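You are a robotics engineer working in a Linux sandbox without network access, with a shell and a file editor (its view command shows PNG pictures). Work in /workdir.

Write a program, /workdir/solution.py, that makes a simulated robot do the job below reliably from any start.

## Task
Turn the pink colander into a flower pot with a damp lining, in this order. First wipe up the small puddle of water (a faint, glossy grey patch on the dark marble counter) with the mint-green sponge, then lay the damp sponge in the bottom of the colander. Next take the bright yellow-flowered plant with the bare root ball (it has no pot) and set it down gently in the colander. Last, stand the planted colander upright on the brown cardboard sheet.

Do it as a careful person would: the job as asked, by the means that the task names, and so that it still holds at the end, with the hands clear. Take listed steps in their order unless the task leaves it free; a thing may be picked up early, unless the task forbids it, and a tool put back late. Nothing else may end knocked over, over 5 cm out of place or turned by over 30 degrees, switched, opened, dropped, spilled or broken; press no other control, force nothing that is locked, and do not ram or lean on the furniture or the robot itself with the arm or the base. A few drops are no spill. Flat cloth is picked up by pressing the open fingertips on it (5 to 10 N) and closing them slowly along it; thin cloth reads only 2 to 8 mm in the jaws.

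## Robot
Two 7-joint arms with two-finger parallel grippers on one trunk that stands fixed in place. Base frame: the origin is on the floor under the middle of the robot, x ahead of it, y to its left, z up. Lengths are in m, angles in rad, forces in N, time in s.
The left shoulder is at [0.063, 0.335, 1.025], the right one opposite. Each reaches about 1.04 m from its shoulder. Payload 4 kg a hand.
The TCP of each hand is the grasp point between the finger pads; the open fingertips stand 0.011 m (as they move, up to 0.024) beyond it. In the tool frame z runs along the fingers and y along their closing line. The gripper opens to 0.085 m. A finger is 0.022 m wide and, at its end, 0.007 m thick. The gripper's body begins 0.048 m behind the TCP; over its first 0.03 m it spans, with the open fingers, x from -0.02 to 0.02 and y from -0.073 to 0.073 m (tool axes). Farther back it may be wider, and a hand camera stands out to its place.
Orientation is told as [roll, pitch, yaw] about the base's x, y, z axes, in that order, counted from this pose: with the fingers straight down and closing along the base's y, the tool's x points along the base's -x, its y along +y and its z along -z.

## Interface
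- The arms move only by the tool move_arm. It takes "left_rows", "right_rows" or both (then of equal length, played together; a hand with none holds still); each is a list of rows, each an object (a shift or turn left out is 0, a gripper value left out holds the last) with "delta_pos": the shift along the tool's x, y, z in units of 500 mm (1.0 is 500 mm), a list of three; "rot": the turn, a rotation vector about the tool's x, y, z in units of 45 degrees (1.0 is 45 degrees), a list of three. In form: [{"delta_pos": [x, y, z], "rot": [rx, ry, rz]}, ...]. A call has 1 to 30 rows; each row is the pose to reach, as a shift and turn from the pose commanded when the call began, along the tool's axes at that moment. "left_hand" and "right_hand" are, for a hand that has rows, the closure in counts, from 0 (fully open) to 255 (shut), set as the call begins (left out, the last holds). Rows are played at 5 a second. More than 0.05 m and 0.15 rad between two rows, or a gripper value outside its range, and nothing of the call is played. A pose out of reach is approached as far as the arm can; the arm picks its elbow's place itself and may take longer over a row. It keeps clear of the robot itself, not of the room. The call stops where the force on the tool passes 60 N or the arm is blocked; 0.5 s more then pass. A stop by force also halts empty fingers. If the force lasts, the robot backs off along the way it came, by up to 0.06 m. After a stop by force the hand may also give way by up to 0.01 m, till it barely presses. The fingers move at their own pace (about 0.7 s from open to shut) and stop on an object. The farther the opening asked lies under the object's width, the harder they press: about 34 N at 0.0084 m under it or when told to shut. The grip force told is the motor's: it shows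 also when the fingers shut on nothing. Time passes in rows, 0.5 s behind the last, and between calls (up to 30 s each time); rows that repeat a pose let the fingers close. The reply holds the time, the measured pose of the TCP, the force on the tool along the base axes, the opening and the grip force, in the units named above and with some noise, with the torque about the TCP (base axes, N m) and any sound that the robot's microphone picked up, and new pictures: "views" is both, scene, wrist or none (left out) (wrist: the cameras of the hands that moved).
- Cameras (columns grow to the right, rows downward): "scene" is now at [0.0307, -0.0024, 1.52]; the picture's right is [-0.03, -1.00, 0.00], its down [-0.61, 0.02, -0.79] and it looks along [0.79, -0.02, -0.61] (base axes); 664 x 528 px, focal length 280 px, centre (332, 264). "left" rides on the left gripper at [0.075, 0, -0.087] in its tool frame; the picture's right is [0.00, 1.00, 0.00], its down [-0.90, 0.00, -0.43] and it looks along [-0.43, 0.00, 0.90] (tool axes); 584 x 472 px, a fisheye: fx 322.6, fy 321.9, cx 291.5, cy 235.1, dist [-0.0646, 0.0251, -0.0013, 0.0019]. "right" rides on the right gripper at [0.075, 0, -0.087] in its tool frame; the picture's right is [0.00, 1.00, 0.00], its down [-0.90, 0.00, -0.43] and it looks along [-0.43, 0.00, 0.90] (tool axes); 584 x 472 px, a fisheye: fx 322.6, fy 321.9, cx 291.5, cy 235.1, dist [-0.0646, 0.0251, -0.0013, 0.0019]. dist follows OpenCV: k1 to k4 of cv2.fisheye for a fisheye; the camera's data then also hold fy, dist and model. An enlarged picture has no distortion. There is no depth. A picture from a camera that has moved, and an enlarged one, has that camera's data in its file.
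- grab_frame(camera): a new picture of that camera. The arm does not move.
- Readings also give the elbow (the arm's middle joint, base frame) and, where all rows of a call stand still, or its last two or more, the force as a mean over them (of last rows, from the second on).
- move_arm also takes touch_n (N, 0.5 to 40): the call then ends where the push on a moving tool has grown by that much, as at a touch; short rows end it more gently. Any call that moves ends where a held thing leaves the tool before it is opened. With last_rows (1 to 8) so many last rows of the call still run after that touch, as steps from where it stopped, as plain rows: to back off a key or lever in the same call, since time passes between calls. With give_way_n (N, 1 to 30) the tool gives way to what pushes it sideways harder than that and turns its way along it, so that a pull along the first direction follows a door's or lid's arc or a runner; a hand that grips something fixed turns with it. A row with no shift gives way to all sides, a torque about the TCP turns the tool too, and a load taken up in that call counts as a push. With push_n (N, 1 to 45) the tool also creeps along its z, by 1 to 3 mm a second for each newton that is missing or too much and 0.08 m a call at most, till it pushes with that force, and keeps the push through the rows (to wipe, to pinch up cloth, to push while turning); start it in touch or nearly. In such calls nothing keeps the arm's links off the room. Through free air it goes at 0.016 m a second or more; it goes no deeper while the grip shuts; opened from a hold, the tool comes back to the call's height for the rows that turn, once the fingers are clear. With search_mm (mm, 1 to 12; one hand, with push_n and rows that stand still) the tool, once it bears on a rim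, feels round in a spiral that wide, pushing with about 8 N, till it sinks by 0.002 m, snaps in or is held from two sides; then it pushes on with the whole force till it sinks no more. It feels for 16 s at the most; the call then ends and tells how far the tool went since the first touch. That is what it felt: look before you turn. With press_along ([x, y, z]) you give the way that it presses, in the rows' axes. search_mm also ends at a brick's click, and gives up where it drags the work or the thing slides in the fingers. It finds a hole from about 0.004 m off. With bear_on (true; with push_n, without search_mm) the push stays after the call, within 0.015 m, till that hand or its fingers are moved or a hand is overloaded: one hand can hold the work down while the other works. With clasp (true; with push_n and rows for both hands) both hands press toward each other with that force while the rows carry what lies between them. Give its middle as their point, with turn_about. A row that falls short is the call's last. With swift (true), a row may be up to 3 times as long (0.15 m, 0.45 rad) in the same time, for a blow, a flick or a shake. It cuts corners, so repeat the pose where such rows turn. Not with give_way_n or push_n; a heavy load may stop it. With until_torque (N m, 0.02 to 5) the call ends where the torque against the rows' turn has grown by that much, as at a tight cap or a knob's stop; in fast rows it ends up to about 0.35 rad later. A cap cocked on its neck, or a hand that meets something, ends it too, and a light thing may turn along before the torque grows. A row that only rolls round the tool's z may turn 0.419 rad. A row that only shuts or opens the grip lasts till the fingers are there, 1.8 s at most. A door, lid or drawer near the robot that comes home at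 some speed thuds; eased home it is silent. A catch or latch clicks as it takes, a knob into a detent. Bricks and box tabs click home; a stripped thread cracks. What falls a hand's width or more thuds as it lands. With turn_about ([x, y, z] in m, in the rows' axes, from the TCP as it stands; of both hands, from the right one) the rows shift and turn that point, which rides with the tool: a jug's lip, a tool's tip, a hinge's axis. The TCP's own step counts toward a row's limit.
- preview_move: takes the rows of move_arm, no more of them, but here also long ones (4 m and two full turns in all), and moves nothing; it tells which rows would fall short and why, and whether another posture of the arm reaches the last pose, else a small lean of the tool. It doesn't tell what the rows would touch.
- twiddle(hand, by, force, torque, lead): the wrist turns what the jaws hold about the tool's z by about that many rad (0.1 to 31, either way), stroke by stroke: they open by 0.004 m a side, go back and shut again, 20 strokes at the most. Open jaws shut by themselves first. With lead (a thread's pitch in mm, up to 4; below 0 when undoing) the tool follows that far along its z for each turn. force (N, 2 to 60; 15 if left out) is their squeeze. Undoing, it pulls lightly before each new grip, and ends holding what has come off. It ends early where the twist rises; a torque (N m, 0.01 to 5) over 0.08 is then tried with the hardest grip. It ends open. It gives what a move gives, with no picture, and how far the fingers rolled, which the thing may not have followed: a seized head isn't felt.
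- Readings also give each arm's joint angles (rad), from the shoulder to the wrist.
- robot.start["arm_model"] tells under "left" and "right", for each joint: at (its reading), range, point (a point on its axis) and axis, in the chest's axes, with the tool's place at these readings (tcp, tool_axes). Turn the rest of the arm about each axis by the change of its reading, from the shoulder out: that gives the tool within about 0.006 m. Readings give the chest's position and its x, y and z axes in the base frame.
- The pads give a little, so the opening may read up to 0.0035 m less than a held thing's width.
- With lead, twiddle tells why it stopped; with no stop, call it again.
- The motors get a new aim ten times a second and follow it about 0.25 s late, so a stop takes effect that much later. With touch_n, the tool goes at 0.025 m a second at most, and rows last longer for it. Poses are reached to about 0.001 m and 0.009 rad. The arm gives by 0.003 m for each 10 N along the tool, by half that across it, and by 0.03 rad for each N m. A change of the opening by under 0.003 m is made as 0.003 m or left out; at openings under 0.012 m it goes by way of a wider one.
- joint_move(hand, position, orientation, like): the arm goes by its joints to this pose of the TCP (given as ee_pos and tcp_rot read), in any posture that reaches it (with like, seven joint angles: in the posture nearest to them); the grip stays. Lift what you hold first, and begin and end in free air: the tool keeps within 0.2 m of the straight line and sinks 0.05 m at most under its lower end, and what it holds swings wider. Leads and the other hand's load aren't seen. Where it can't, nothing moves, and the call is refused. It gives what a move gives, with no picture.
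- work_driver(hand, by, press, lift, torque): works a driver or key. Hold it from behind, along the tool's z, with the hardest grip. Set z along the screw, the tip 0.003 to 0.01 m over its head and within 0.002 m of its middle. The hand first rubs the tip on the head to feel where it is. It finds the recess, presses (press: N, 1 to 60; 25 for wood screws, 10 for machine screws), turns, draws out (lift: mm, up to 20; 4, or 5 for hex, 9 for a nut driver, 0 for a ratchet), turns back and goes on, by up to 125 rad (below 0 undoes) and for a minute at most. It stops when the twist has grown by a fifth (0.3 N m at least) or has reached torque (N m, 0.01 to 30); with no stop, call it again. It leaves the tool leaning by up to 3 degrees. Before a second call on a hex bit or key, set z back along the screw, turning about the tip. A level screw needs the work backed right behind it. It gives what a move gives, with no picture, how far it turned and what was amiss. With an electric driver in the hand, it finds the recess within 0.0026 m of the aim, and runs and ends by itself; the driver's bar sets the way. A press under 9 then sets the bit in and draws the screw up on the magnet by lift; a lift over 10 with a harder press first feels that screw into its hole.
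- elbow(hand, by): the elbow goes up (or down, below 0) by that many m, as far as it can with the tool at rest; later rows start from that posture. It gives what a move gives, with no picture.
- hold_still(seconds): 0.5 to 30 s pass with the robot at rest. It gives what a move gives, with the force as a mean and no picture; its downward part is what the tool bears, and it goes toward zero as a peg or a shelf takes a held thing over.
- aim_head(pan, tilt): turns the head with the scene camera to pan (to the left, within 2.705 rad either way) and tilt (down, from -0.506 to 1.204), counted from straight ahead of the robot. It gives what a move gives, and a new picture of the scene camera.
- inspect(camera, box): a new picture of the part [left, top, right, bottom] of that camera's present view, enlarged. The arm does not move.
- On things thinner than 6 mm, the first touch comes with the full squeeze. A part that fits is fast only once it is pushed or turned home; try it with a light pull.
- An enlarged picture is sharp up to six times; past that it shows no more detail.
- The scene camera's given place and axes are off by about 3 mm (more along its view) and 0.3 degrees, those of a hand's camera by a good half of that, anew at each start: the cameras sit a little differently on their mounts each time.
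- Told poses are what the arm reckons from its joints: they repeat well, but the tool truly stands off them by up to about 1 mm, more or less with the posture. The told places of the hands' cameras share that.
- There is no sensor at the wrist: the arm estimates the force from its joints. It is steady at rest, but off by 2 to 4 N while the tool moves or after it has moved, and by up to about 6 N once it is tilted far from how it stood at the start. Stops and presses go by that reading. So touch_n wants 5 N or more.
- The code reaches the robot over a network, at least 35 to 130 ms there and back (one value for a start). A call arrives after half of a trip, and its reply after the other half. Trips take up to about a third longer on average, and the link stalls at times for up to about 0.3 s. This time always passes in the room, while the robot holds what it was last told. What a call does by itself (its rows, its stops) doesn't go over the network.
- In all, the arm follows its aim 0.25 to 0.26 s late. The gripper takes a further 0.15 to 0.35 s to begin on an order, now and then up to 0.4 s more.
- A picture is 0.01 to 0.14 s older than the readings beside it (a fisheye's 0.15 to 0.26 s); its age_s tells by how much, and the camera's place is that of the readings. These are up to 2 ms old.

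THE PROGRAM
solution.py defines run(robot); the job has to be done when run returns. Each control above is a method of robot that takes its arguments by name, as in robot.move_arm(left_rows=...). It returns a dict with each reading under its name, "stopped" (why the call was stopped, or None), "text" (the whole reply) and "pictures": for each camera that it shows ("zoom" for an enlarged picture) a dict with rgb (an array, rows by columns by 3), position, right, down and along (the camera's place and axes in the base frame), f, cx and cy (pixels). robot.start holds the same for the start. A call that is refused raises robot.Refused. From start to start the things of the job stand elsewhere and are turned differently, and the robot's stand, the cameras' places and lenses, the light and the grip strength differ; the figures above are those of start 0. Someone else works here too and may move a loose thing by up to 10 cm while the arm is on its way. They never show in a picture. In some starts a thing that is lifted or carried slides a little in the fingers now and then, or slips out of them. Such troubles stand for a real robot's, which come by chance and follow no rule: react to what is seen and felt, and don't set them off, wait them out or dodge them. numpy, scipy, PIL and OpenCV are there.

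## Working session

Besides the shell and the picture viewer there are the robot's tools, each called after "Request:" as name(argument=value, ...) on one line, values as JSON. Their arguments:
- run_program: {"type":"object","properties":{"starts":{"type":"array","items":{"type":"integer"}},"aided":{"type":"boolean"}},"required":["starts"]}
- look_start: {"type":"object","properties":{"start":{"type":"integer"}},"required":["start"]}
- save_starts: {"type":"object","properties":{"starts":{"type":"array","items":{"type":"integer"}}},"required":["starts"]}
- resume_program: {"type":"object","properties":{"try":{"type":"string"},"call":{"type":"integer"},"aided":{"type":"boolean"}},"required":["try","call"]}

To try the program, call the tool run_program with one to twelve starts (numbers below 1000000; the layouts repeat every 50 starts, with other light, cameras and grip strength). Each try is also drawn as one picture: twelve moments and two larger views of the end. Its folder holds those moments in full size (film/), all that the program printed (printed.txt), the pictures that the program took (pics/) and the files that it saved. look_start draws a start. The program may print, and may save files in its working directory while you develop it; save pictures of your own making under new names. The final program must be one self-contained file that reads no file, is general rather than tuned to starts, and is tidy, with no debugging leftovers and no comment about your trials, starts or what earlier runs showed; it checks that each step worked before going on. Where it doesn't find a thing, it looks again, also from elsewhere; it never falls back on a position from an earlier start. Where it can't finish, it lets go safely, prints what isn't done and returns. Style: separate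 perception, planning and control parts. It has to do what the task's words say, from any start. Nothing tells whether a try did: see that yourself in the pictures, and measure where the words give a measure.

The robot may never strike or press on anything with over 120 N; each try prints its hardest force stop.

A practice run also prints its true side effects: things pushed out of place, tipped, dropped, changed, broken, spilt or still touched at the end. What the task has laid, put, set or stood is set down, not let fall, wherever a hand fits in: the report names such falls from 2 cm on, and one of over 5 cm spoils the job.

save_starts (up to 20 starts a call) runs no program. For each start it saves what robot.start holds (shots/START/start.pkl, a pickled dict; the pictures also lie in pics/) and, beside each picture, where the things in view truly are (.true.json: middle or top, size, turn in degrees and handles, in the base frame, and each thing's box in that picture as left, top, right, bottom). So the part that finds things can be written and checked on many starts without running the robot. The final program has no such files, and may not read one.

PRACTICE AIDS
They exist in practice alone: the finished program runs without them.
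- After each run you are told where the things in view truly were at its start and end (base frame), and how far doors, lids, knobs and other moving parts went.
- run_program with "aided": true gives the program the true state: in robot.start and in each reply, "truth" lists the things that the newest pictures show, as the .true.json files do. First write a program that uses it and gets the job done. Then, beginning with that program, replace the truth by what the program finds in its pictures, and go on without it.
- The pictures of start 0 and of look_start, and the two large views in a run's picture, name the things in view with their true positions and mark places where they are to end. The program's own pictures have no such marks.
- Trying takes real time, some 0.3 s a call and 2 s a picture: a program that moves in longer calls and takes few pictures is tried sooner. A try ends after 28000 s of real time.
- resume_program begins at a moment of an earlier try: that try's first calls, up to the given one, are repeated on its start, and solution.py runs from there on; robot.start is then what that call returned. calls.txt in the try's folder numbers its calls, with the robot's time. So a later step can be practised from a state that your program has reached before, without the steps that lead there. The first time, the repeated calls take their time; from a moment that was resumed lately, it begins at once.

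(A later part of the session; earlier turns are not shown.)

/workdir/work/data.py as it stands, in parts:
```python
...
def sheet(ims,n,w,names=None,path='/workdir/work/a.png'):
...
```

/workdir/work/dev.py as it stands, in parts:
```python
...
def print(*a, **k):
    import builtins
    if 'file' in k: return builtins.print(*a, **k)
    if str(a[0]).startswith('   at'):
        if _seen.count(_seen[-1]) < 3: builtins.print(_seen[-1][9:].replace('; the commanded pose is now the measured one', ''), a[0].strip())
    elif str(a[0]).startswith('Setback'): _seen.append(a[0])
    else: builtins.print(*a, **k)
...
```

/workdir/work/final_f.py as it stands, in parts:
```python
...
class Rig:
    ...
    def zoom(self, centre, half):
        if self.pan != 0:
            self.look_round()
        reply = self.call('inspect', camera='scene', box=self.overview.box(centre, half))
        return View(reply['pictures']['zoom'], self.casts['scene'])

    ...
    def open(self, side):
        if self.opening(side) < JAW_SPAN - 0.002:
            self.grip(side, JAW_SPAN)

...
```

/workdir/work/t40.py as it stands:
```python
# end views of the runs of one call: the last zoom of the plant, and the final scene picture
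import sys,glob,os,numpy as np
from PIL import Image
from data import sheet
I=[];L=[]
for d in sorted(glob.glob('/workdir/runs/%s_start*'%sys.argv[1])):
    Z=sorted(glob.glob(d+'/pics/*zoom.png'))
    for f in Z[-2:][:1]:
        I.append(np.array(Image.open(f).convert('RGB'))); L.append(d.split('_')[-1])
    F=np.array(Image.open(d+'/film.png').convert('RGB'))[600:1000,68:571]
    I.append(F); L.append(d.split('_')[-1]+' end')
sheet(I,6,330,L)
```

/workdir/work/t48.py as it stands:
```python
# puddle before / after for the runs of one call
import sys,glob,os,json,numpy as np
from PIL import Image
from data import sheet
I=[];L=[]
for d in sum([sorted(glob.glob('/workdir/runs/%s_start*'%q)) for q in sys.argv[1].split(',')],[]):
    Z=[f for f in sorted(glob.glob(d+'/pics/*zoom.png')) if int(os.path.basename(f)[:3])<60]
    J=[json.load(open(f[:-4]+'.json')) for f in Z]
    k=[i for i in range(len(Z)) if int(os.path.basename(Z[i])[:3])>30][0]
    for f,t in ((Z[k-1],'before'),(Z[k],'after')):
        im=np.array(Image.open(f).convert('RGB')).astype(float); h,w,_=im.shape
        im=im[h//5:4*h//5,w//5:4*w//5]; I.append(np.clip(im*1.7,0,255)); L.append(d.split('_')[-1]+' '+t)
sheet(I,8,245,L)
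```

Request:
run_program(starts=[324,325,326,327,328,329,330,331,332,333,334,335])

```text
start 324: the program ran to its end; ended at 742 s after 340 calls; force stops 0; side effects: none; picture: runs/081_start324/film.png
truly, at the start (base frame, m): mint sponge middle [0.5, -0.37, 0.922]; colander middle [0.513, -0.061, 0.976], turned 20.0 degrees; yellow kalanchoe middle [0.632, 0.379, 1.023], turned 17.0 degrees; spray card top [0.882, -0.101, 0.913], turned 89.0 degrees
truly, at the end (base frame, m): mint sponge middle [0.886, -0.1, 0.961]; colander middle [0.889, -0.101, 0.98], turned 63.0 degrees; yellow kalanchoe middle [0.875, -0.103, 1.084], turned 100.0 degrees; spray card top [0.882, -0.101, 0.913], turned 89.0 degrees; lid middle [0.46, -0.8, 1.087], turned 90.0 degrees; rain boot middle [0.23, -0.95, 1.096], turned -70.0 degrees; spray paint can middle [0.46, -0.8, 0.998], turned 90.0 degrees; cream kalanchoe middle [0.501, 0.698, 1.032], turned 90.0 degrees; orange mini rose middle [0.503, 0.818, 1.043], turned 90.0 degrees; nursery pot middle [0.514, 0.696, 0.958], turned 90.0 degrees
truly, parts that move: plant mister trigger turns from 0 (shut) to 20 (open) degrees: -0 at the start, -0 to -0 on the way, -0 at the end; kitchen scale tare button slides from 0 (shut) to 2 (open) mm: -0 at the start, -0 to -0 on the way, -0 at the end
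Setback: the plant has slid in the jaws.
Setback: the plant has slid in the jaws.
Setback: the plant has slid in the jaws.
Setback: the plant has slid in the jaws.
Setback: stopped in row 9 (right hand): the held thing left the tool; the commanded pose is now the measured one.
The job is done.

start 325: the program ran to its end; ended at 266 s after 129 calls; force stops 0; side effects: none; picture: runs/081_start325/film.png
truly, at the start (base frame, m): mint sponge middle [0.45, -0.37, 0.922]; colander middle [0.402, -0.074, 0.976], turned 94.0 degrees; yellow kalanchoe middle [0.501, 0.379, 1.023], turned 42.0 degrees; spray card top [0.811, 0.11, 0.913], turned 77.0 degrees
truly, at the end (base frame, m): mint sponge middle [0.807, 0.11, 0.961]; colander middle [0.808, 0.112, 0.98], turned 88.0 degrees; yellow kalanchoe middle [0.789, 0.121, 1.083], turned 73.0 degrees; spray card top [0.811, 0.11, 0.913], turned 77.0 degrees; lid middle [0.41, -0.8, 1.087], turned 90.0 degrees; rain boot middle [0.18, -0.95, 1.096], turned -70.0 degrees; spray paint can middle [0.41, -0.8, 0.998], turned 90.0 degrees; cream kalanchoe middle [0.451, 0.698, 1.032], turned 90.0 degrees; nursery pot middle [0.464, 0.696, 0.958], turned 90.0 degrees; nursery pot middle [0.464, 0.585, 0.958], turned 90.0 degrees; nursery pot middle [0.464, 0.807, 0.958], turned 90.0 degrees; leopard print shoe middle [0.46, -0.66, 0.931], turned 65.0 degrees; flower box middle [0.525, 0.696, 0.979], turned 90.0 degrees
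truly, parts that move: plant mister trigger turns from 0 (shut) to 20 (open) degrees: -0 at the start, -0 to -0 on the way, -0 at the end; kitchen scale tare button slides from 0 (shut) to 2 (open) mm: -0 at the start, -0 to -0 on the way, -0 at the end
The job is done.

start 326: the program ran to its end; ended at 446 s after 203 calls; force stops 0; side effects: none; picture: runs/081_start326/film.png
truly, at the start (base frame, m): mint sponge middle [0.45, -0.42, 0.922]; colander middle [0.455, -0.087, 0.976], turned 26.0 degrees; yellow kalanchoe middle [0.43, 0.361, 1.023], turned 41.0 degrees; spray card top [0.823, -0.08, 0.913], turned 90.0 degrees
truly, at the end (base frame, m): mint sponge middle [0.814, -0.071, 0.961]; colander middle [0.815, -0.071, 0.98], turned 22.0 degrees; yellow kalanchoe middle [0.806, -0.063, 1.084], turned 51.0 degrees; spray card top [0.823, -0.08, 0.913], turned 90.0 degrees; lid middle [0.41, -0.85, 1.087], turned 90.0 degrees; rain boot middle [0.18, -1.0, 1.096], turned -70.0 degrees; cream kalanchoe middle [0.451, 0.648, 1.032], turned 90.0 degrees; spray paint can middle [0.41, -0.85, 0.998], turned 90.0 degrees; nursery pot middle [0.464, 0.646, 0.958], turned 90.0 degrees; leopard print shoe middle [0.46, -0.71, 0.931], turned 65.0 degrees; nursery pot middle [0.464, 0.535, 0.958], turned 90.0 degrees; flower box middle [0.525, 0.646, 0.979], turned 90.0 degrees
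truly, parts that move: kitchen scale tare button slides from 0 (shut) to 2 (open) mm: -0 at the start, -0 to -0 on the way, -0 at the end; plant mister trigger turns from 0 (shut) to 20 (open) degrees: -0 at the start, -0 to -0 on the way, -0 at the end; left wall cupboard door turns from 0 (shut) to 108 (open) degrees: 0 at the start, 0 to 0 on the way, 0 at the end
Setback: stopped in row 12 (right hand): the held thing left the tool; the commanded pose is now the measured one.
Setback: the plant has slid in the jaws.
The job is done.

start 327: the program ran to its end; ended at 559 s after 245 calls; force stops 0; side effects: none; picture: runs/081_start327/film.png
truly, at the start (base frame, m): mint sponge middle [0.5, -0.37, 0.922]; colander middle [0.478, 0.022, 0.976], turned 77.0 degrees; yellow kalanchoe middle [0.6, 0.451, 1.023], turned 97.0 degrees; spray card top [0.832, 0.019, 0.913], turned 83.0 degrees
truly, at the end (base frame, m): mint sponge middle [0.835, 0.009, 0.961]; colander middle [0.835, 0.011, 0.98], turned 77.0 degrees; yellow kalanchoe middle [0.816, 0.009, 1.083], turned 115.0 degrees; spray card top [0.832, 0.019, 0.913], turned 83.0 degrees; lid middle [0.46, -0.8, 1.087], turned 90.0 degrees; rain boot middle [0.23, -0.95, 1.096], turned -70.0 degrees; spray paint can middle [0.46, -0.8, 0.998], turned 90.0 degrees; cream kalanchoe middle [0.501, 0.698, 1.032], turned 90.0 degrees; orange mini rose middle [0.503, 0.818, 1.043], turned 90.0 degrees; nursery pot middle [0.514, 0.696, 0.958], turned 90.0 degrees
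truly, parts that move: plant mister trigger turns from 0 (shut) to 20 (open) degrees: -0 at the start, -0 to -0 on the way, -0 at the end
Setback: the plant has slid in the jaws.
Setback: the plant has slid in the jaws.
Setback: the plant cannot be lowered onto the lining.
The job is done.

start 328: the program ran to its end; ended at 266 s after 126 calls; force stops 0; side effects: none; picture: runs/081_start328/film.png
truly, at the start (base frame, m): mint sponge middle [0.55, -0.37, 0.922]; colander middle [0.537, -0.025, 0.976], turned -179.0 degrees; yellow kalanchoe middle [0.562, 0.35, 1.023], turned 149.0 degrees; spray card top [0.909, 0.079, 0.913], turned -92.0 degrees
truly, at the end (base frame, m): mint sponge middle [0.906, 0.08, 0.961]; colander middle [0.907, 0.08, 0.98], turned -146.0 degrees; yellow kalanchoe middle [0.916, 0.066, 1.083], turned -158.0 degrees; spray card top [0.909, 0.079, 0.913], turned -92.0 degrees; rain boot middle [0.28, -0.95, 1.096], turned -70.0 degrees; lid middle [0.51, -0.8, 1.087], turned 90.0 degrees; spray paint can middle [0.51, -0.8, 0.998], turned 90.0 degrees; cream kalanchoe middle [0.551, 0.698, 1.032], turned 90.0 degrees
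The job is done.

start 329: the program ran to its end; ended at 262 s after 131 calls; force stops 0; side effects: none; picture: runs/081_start329/film.png
truly, at the start (base frame, m): mint sponge middle [0.45, -0.42, 0.922]; colander middle [0.42, -0.087, 0.976], turned -75.0 degrees; yellow kalanchoe middle [0.496, 0.354, 1.023], turned -97.0 degrees; spray card top [0.776, -0.049, 0.913], turned -78.0 degrees
truly, at the end (base frame, m): mint sponge middle [0.784, -0.044, 0.961]; colander middle [0.784, -0.043, 0.98], turned -77.0 degrees; yellow kalanchoe middle [0.803, -0.04, 1.084], turned -76.0 degrees; spray card top [0.776, -0.049, 0.913], turned -78.0 degrees; lid middle [0.41, -0.85, 1.087], turned 90.0 degrees; rain boot middle [0.18, -1.0, 1.096], turned -70.0 degrees; cream kalanchoe middle [0.451, 0.648, 1.032], turned 90.0 degrees; spray paint can middle [0.41, -0.85, 0.998], turned 90.0 degrees; orange mini rose middle [0.453, 0.768, 1.043], turned 90.0 degrees; nursery pot middle [0.464, 0.646, 0.958], turned 90.0 degrees; nursery pot middle [0.464, 0.757, 0.958], turned 90.0 degrees; leopard print shoe middle [0.46, -0.71, 0.931], turned 65.0 degrees; nursery pot middle [0.464, 0.535, 0.958], turned 90.0 degrees; flower box middle [0.525, 0.646, 0.979], turned 90.0 degrees
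The job is done.

start 330: the program ran to its end; ended at 613 s after 281 calls; force stops 0; side effects: none; picture: runs/081_start330/film.png
truly, at the start (base frame, m): mint sponge middle [0.55, -0.32, 0.922]; colander middle [0.558, -0.116, 0.976], turned 0.0 degrees; yellow kalanchoe middle [0.602, 0.436, 1.023], turned -111.0 degrees; spray card top [0.922, 0.02, 0.913], turned 90.0 degrees
truly, at the end (base frame, m): mint sponge middle [0.888, 0.032, 0.961]; colander middle [0.889, 0.032, 0.98], turned 27.0 degrees; yellow kalanchoe middle [0.908, 0.035, 1.083], turned -73.0 degrees; spray card top [0.922, 0.02, 0.913], turned 90.0 degrees; rain boot middle [0.28, -0.9, 1.096], turned -70.0 degrees; lid middle [0.51, -0.75, 1.087], turned 90.0 degrees; spray paint can middle [0.51, -0.75, 0.998], turned 90.0 degrees
truly, parts that move: left wall cupboard door turns from 0 (shut) to 108 (open) degrees: 0 at the start, 0 to 0 on the way, 0 at the end
Setback: the plant has slid in the jaws.
Setback: the plant has slid in the jaws.
Setback: the plant has slid in the jaws.
Setback: the plant has slid in the jaws.
The job is done.

start 331: the program ran to its end; ended at 272 s after 130 calls; force stops 0; side effects: none; picture: runs/081_start331/film.png
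truly, at the start (base frame, m): mint sponge middle [0.55, -0.37, 0.922]; colander middle [0.55, -0.077, 0.976], turned 70.0 degrees; yellow kalanchoe middle [0.648, 0.292, 1.023], turned 80.0 degrees; spray card top [0.908, 0.09, 0.913], turned -99.0 degrees
truly, at the end (base frame, m): mint sponge middle [0.894, 0.083, 0.961]; colander middle [0.899, 0.088, 0.98], turned 66.0 degrees; yellow kalanchoe middle [0.885, 0.093, 1.084], turned 94.0 degrees; spray card top [0.908, 0.09, 0.913], turned -99.0 degrees; rain boot middle [0.28, -0.95, 1.096], turned -70.0 degrees; lid middle [0.51, -0.8, 1.087], turned 90.0 degrees; spray paint can middle [0.51, -0.8, 0.998], turned 90.0 degrees; cream kalanchoe middle [0.551, 0.698, 1.032], turned 90.0 degrees
truly, parts that move: kitchen scale tare button slides from 0 (shut) to 2 (open) mm: -0 at the start, -0 to -0 on the way, -0 at the end
The job is done.

start 332: the program ran to its end; ended at 271 s after 131 calls; force stops 0; side effects: none; picture: runs/081_start332/film.png
truly, at the start (base frame, m): mint sponge middle [0.55, -0.32, 0.922]; colander middle [0.508, 0.05, 0.976], turned -96.0 degrees; yellow kalanchoe middle [0.597, 0.32, 1.023], turned 151.0 degrees; spray card top [0.884, 0.072, 0.913], turned -105.0 degrees
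truly, at the end (base frame, m): mint sponge middle [0.898, 0.079, 0.961]; colander middle [0.898, 0.081, 0.98], turned -97.0 degrees; yellow kalanchoe middle [0.904, 0.067, 1.083], turned -163.0 degrees; spray card top [0.884, 0.072, 0.913], turned -105.0 degrees; rain boot middle [0.28, -0.9, 1.096], turned -70.0 degrees; lid middle [0.51, -0.75, 1.087], turned 90.0 degrees; spray paint can middle [0.51, -0.75, 0.998], turned 90.0 degrees
truly, parts that move: left wall cupboard door turns from 0 (shut) to 108 (open) degrees: 0 at the start, 0 to 0 on the way, 0 at the end
The job is done.

start 333: the program ran to its end; ended at 262 s after 131 calls; force stops 0; side effects: none; picture: runs/081_start333/film.png
truly, at the start (base frame, m): mint sponge middle [0.45, -0.37, 0.922]; colander middle [0.421, 0.004, 0.976], turned -178.0 degrees; yellow kalanchoe middle [0.39, 0.332, 1.023], turned 121.0 degrees; spray card top [0.816, 0.018, 0.913], turned 90.0 degrees
truly, at the end (base frame, m): mint sponge middle [0.814, 0.025, 0.96]; colander middle [0.814, 0.026, 0.98], turned -144.0 degrees; yellow kalanchoe middle [0.808, 0.011, 1.084], turned 168.0 degrees; spray card top [0.816, 0.018, 0.913], turned 90.0 degrees; lid middle [0.41, -0.8, 1.087], turned 90.0 degrees; rain boot middle [0.18, -0.95, 1.096], turned -70.0 degrees; spray paint can middle [0.41, -0.8, 0.998], turned 90.0 degrees; cream kalanchoe middle [0.451, 0.698, 1.032], turned 90.0 degrees; nursery pot middle [0.464, 0.696, 0.958], turned 90.0 degrees; nursery pot middle [0.464, 0.585, 0.958], turned 90.0 degrees; leopard print shoe middle [0.46, -0.66, 0.931], turned 65.0 degrees; flower box middle [0.525, 0.696, 0.979], turned 90.0 degrees
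truly, parts that move: plant mister trigger turns from 0 (shut) to 20 (open) degrees: -0 at the start, -0 to -0 on the way, -0 at the end
The job is done.

start 334: the program ran to its end; ended at 275 s after 137 calls; force stops 0; side effects: none; picture: runs/081_start334/film.png
truly, at the start (base frame, m): mint sponge middle [0.45, -0.37, 0.922]; colander middle [0.461, -0.042, 0.976], turned -95.0 degrees; yellow kalanchoe middle [0.452, 0.282, 1.023], turned -152.0 degrees; spray card top [0.77, 0.03, 0.913], turned 90.0 degrees
truly, at the end (base frame, m): mint sponge middle [0.774, 0.031, 0.961]; colander middle [0.776, 0.034, 0.98], turned -91.0 degrees; yellow kalanchoe middle [0.791, 0.023, 1.083], turned -138.0 degrees; spray card top [0.77, 0.03, 0.913], turned 90.0 degrees; lid middle [0.41, -0.8, 1.087], turned 90.0 degrees; rain boot middle [0.18, -0.95, 1.096], turned -70.0 degrees; spray paint can middle [0.41, -0.8, 0.998], turned 90.0 degrees; cream kalanchoe middle [0.451, 0.698, 1.032], turned 90.0 degrees; nursery pot middle [0.464, 0.696, 0.958], turned 90.0 degrees; nursery pot middle [0.464, 0.585, 0.958], turned 90.0 degrees; leopard print shoe middle [0.46, -0.66, 0.931], turned 65.0 degrees; flower box middle [0.525, 0.696, 0.979], turned 90.0 degrees
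truly, parts that move: plant mister trigger turns from 0 (shut) to 20 (open) degrees: -0 at the start, -0 to -0 on the way, -0 at the end
The job is done.

start 335: the program ran to its end; ended at 415 s after 199 calls; force stops 0; side effects: none; picture: runs/081_start335/film.png
truly, at the start (base frame, m): mint sponge middle [0.5, -0.37, 0.922]; colander middle [0.48, -0.101, 0.976], turned -26.0 degrees; yellow kalanchoe middle [0.512, 0.343, 1.023], turned 104.0 degrees; spray card top [0.865, 0.128, 0.913], turned -90.0 degrees
truly, at the end (base frame, m): mint sponge middle [0.858, 0.122, 0.961]; colander middle [0.861, 0.122, 0.98], turned 32.0 degrees; yellow kalanchoe middle [0.862, 0.107, 1.083], turned 180.0 degrees; spray card top [0.865, 0.128, 0.913], turned -90.0 degrees; lid middle [0.46, -0.8, 1.087], turned 90.0 degrees; rain boot middle [0.23, -0.95, 1.096], turned -70.0 degrees; spray paint can middle [0.46, -0.8, 0.998], turned 90.0 degrees; cream kalanchoe middle [0.501, 0.698, 1.032], turned 90.0 degrees; orange mini rose middle [0.503, 0.818, 1.043], turned 90.0 degrees; nursery pot middle [0.514, 0.696, 0.958], turned 90.0 degrees
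truly, parts that move: plant mister trigger turns from 0 (shut) to 20 (open) degrees: -0 at the start, -0 to -0 on the way, -0 at the end
Setback: stopped in row 8 (right hand): the held thing left the tool; the commanded pose is now the measured one.
Setback: the plant has slid in the jaws.
The job is done.
```

```bash
cd /workdir/work && python t40.py 081 && cp a.png b.png && python - <<'E'
import glob,os,numpy as np
from PIL import Image
from data import sheet
I=[];L=[]
for s in (324,326,327,330,335):
    F=[f for f in sorted(glob.glob('/workdir/runs/081_start%d/pics/*zoom.png'%s)) if int(os.path.basename(f)[:3])>60]
    I+=[np.array(Image.open(f).convert('RGB')) for f in F]; L+=['%d %s'%(s,os.path.basename(f)[:3]) for f in F]
print(len(I)); sheet(I,10,196,L,'/workdir/work/m.png')
E
python t48.py 081
```

```text
70
```

View /workdir/work/b.png

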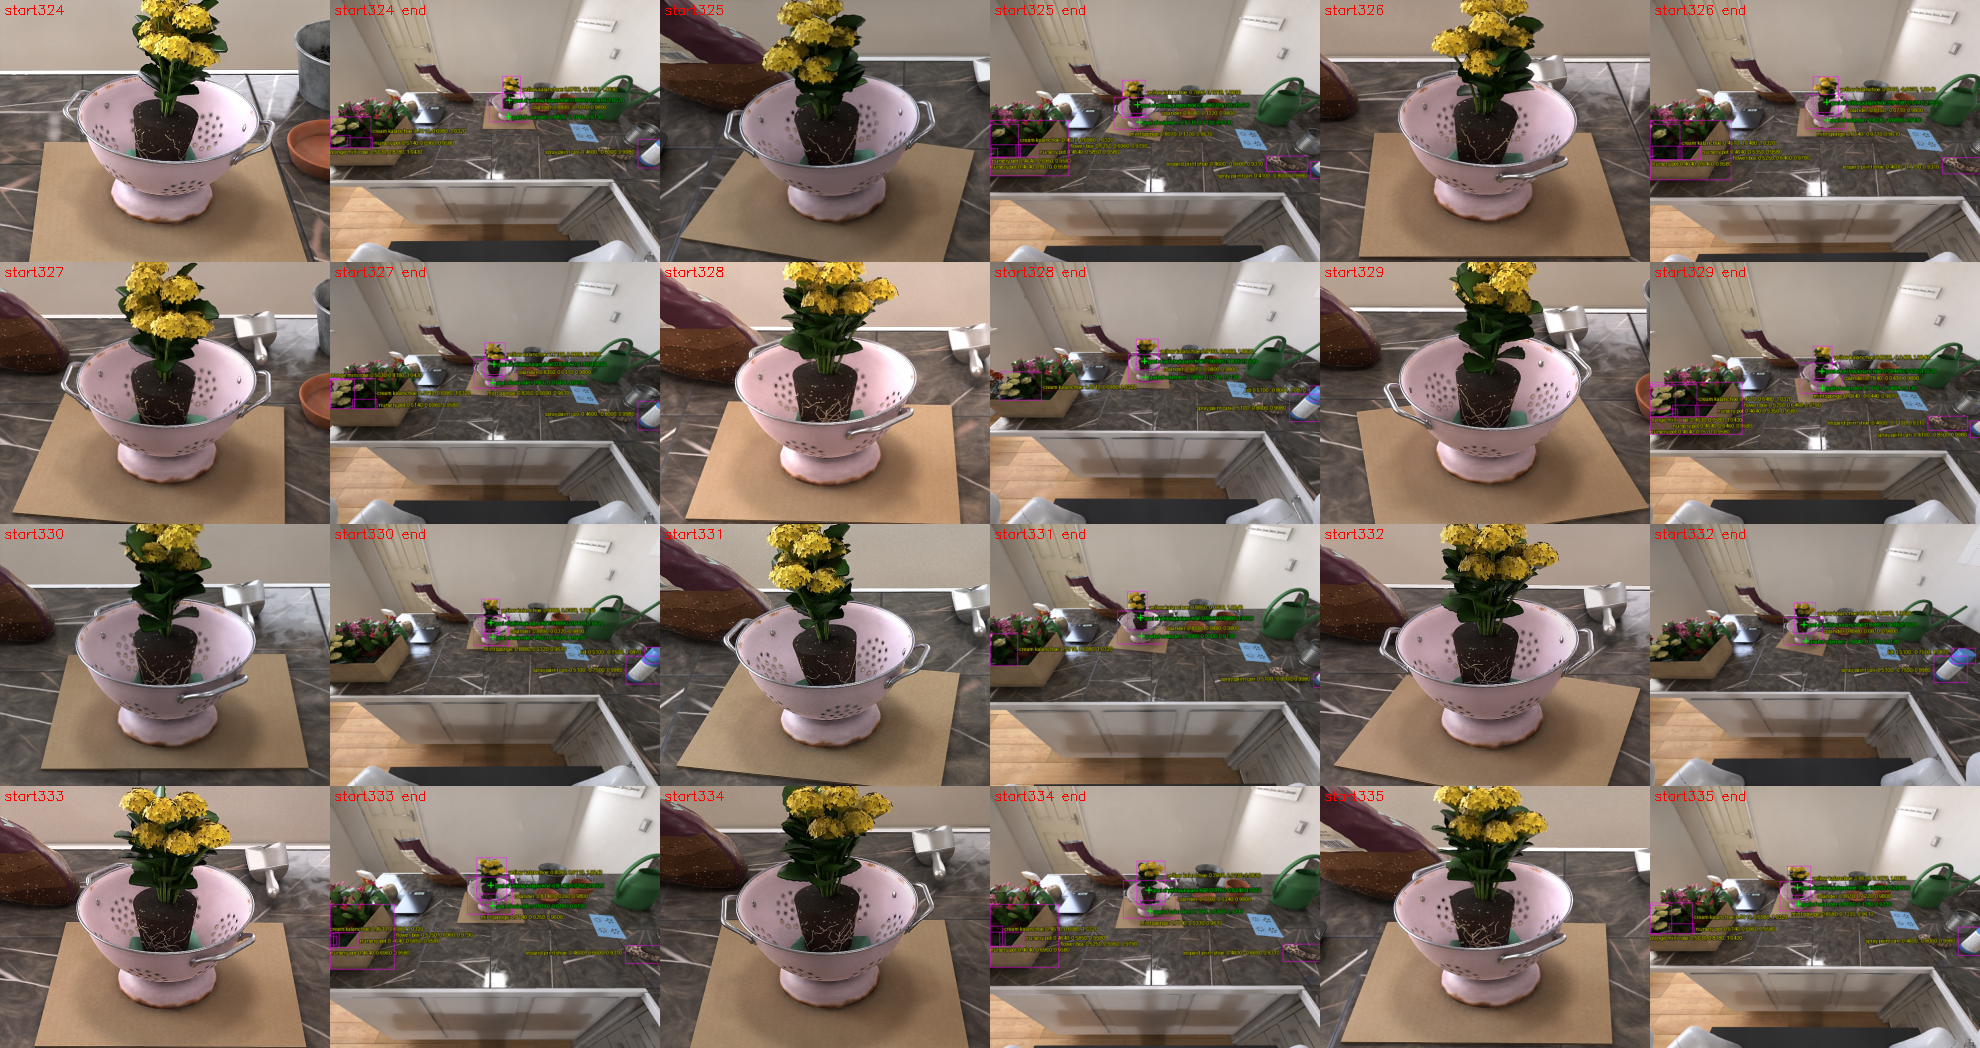

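View /workdir/work/a.png

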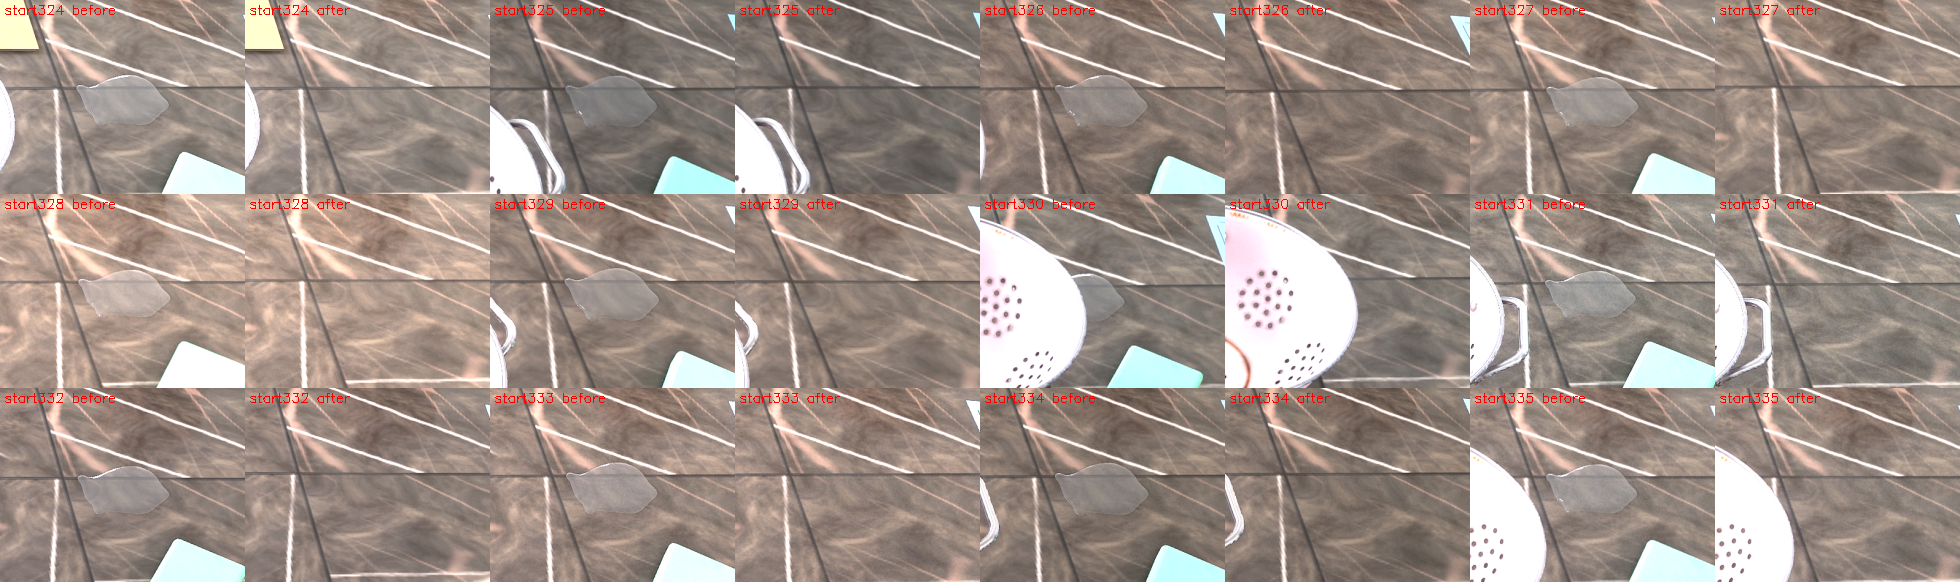

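View /workdir/work/m.png

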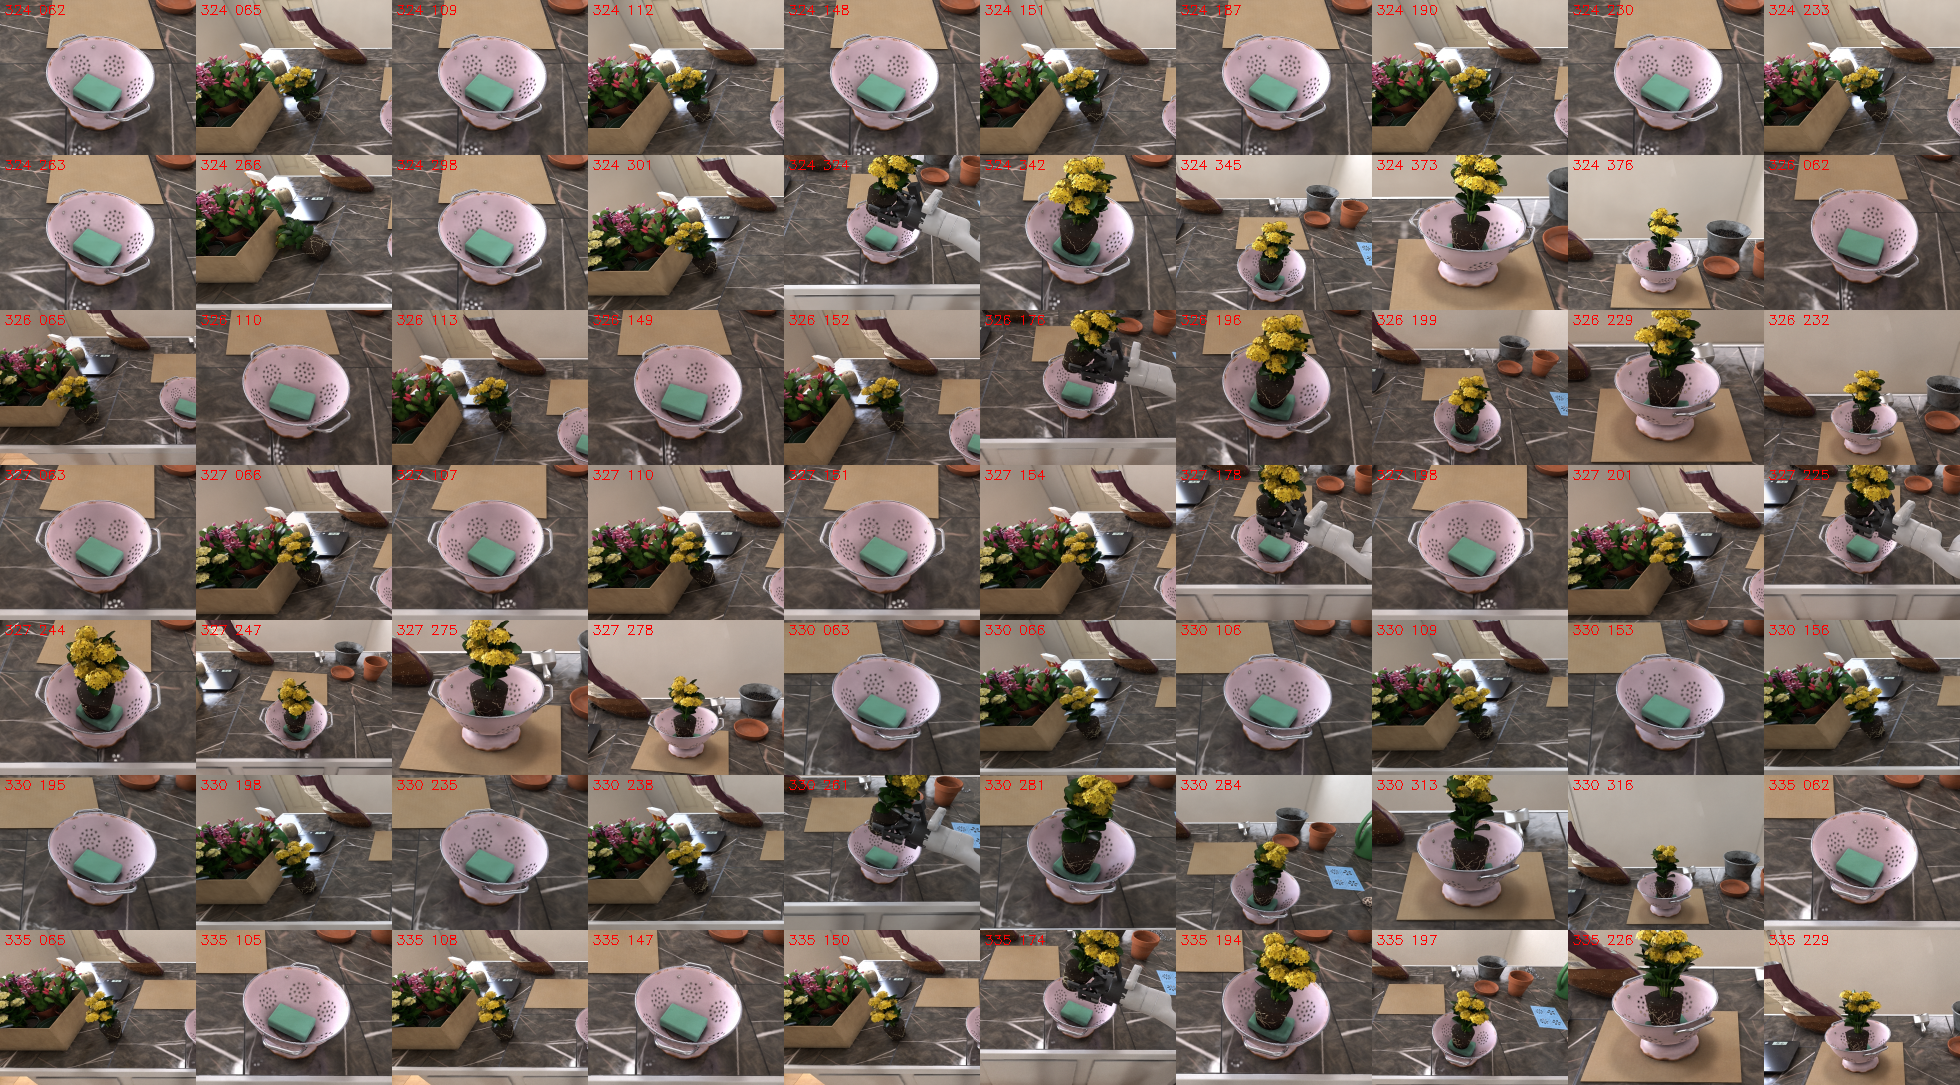

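```bash
cd /workdir/work && python - <<'E'
import glob,os,numpy as np,json,sys,cv2
sys.path.insert(0,'/workdir'); import solution as S
from PIL import Image
from data import sheet
I=[];L=[]
def add(s,lo,hi,cams):
    for f in sorted(glob.glob('/workdir/runs/081_start%d/pics/*.png'%s)):
        b=os.path.basename(f)
        if lo<=int(b[:3])<=hi and b[4:-4] in cams: I.append(np.array(Image.open(f).convert('RGB'))); L.append('%d %s'%(s,b[:-4]))
add(330,12,16,['right']); add(330,33,44,['right'])
F=sorted(glob.glob('/workdir/runs/081_start330/pics/*scene.png'))
for f in (F[1],F[-1]):
    im=np.array(Image.open(f).convert('RGB'))[205:300,385:505]; I.append(np.clip(cv2.resize(im,(584,472),interpolation=cv2.INTER_CUBIC)*1.6,0,255)); L.append('330 '+os.path.basename(f))
add(324,248,262,['right']); add(326,84,108,['right']); add(335,84,103,['right'])
print(len(I)); sheet(I,8,245,L)
E
```

```text
17
```

View /workdir/work/a.png

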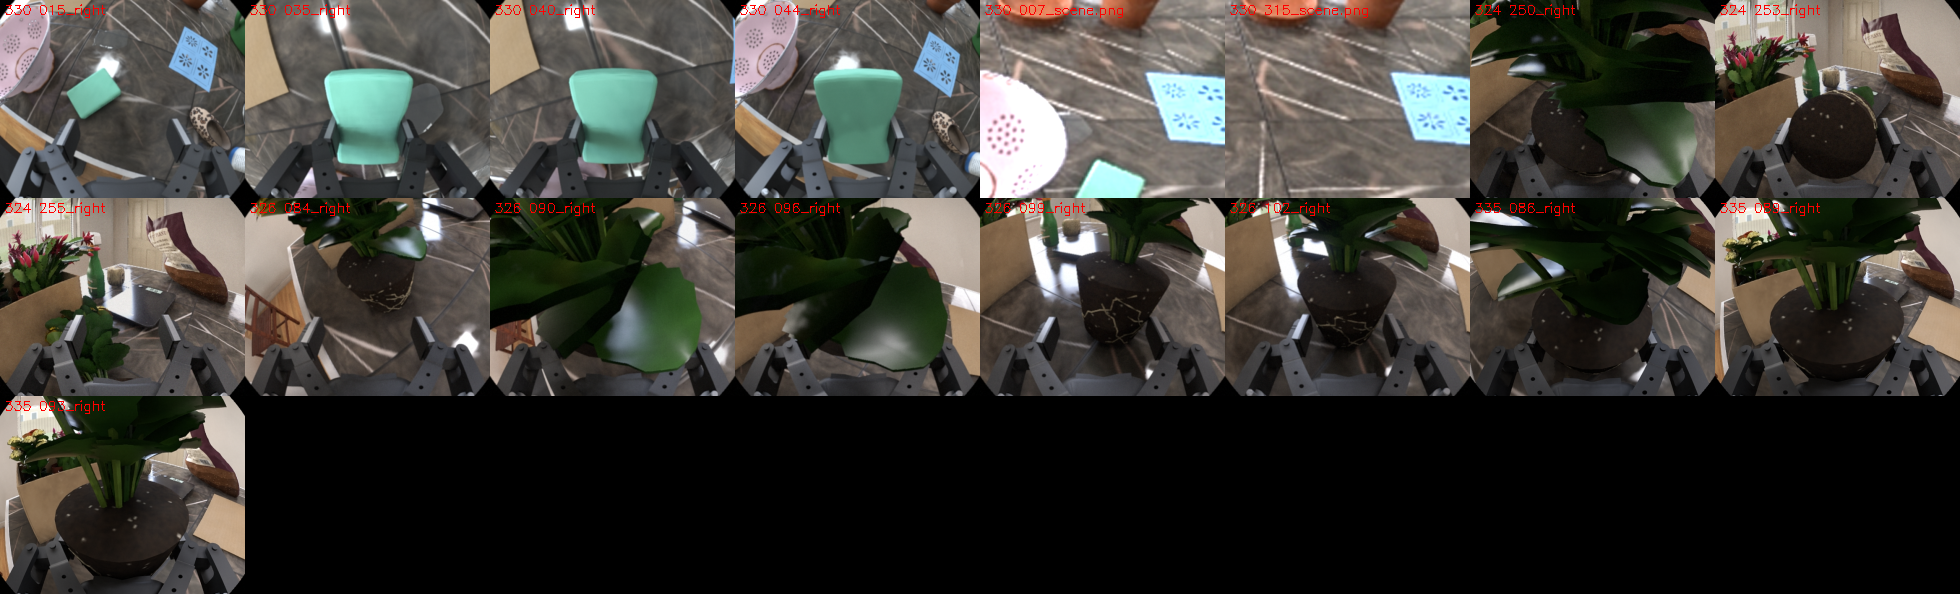

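```bash
cd /workdir && md5sum solution.py work/final_f.py && wc -l solution.py && python3 -c "import ast;ast.parse(open('solution.py').read());print('parses')" && grep -nE "truth|DEV|open\(|pickle|imwrite|\.save\(" solution.py | head
```

```text
d4cafd5592c4bccfe39c5f4da1c4d17d  solution.py
d4cafd5592c4bccfe39c5f4da1c4d17d  work/final_f.py
1718 solution.py
parses
1212:    def open(self, side):
1377:            self.rig.open(side)
```

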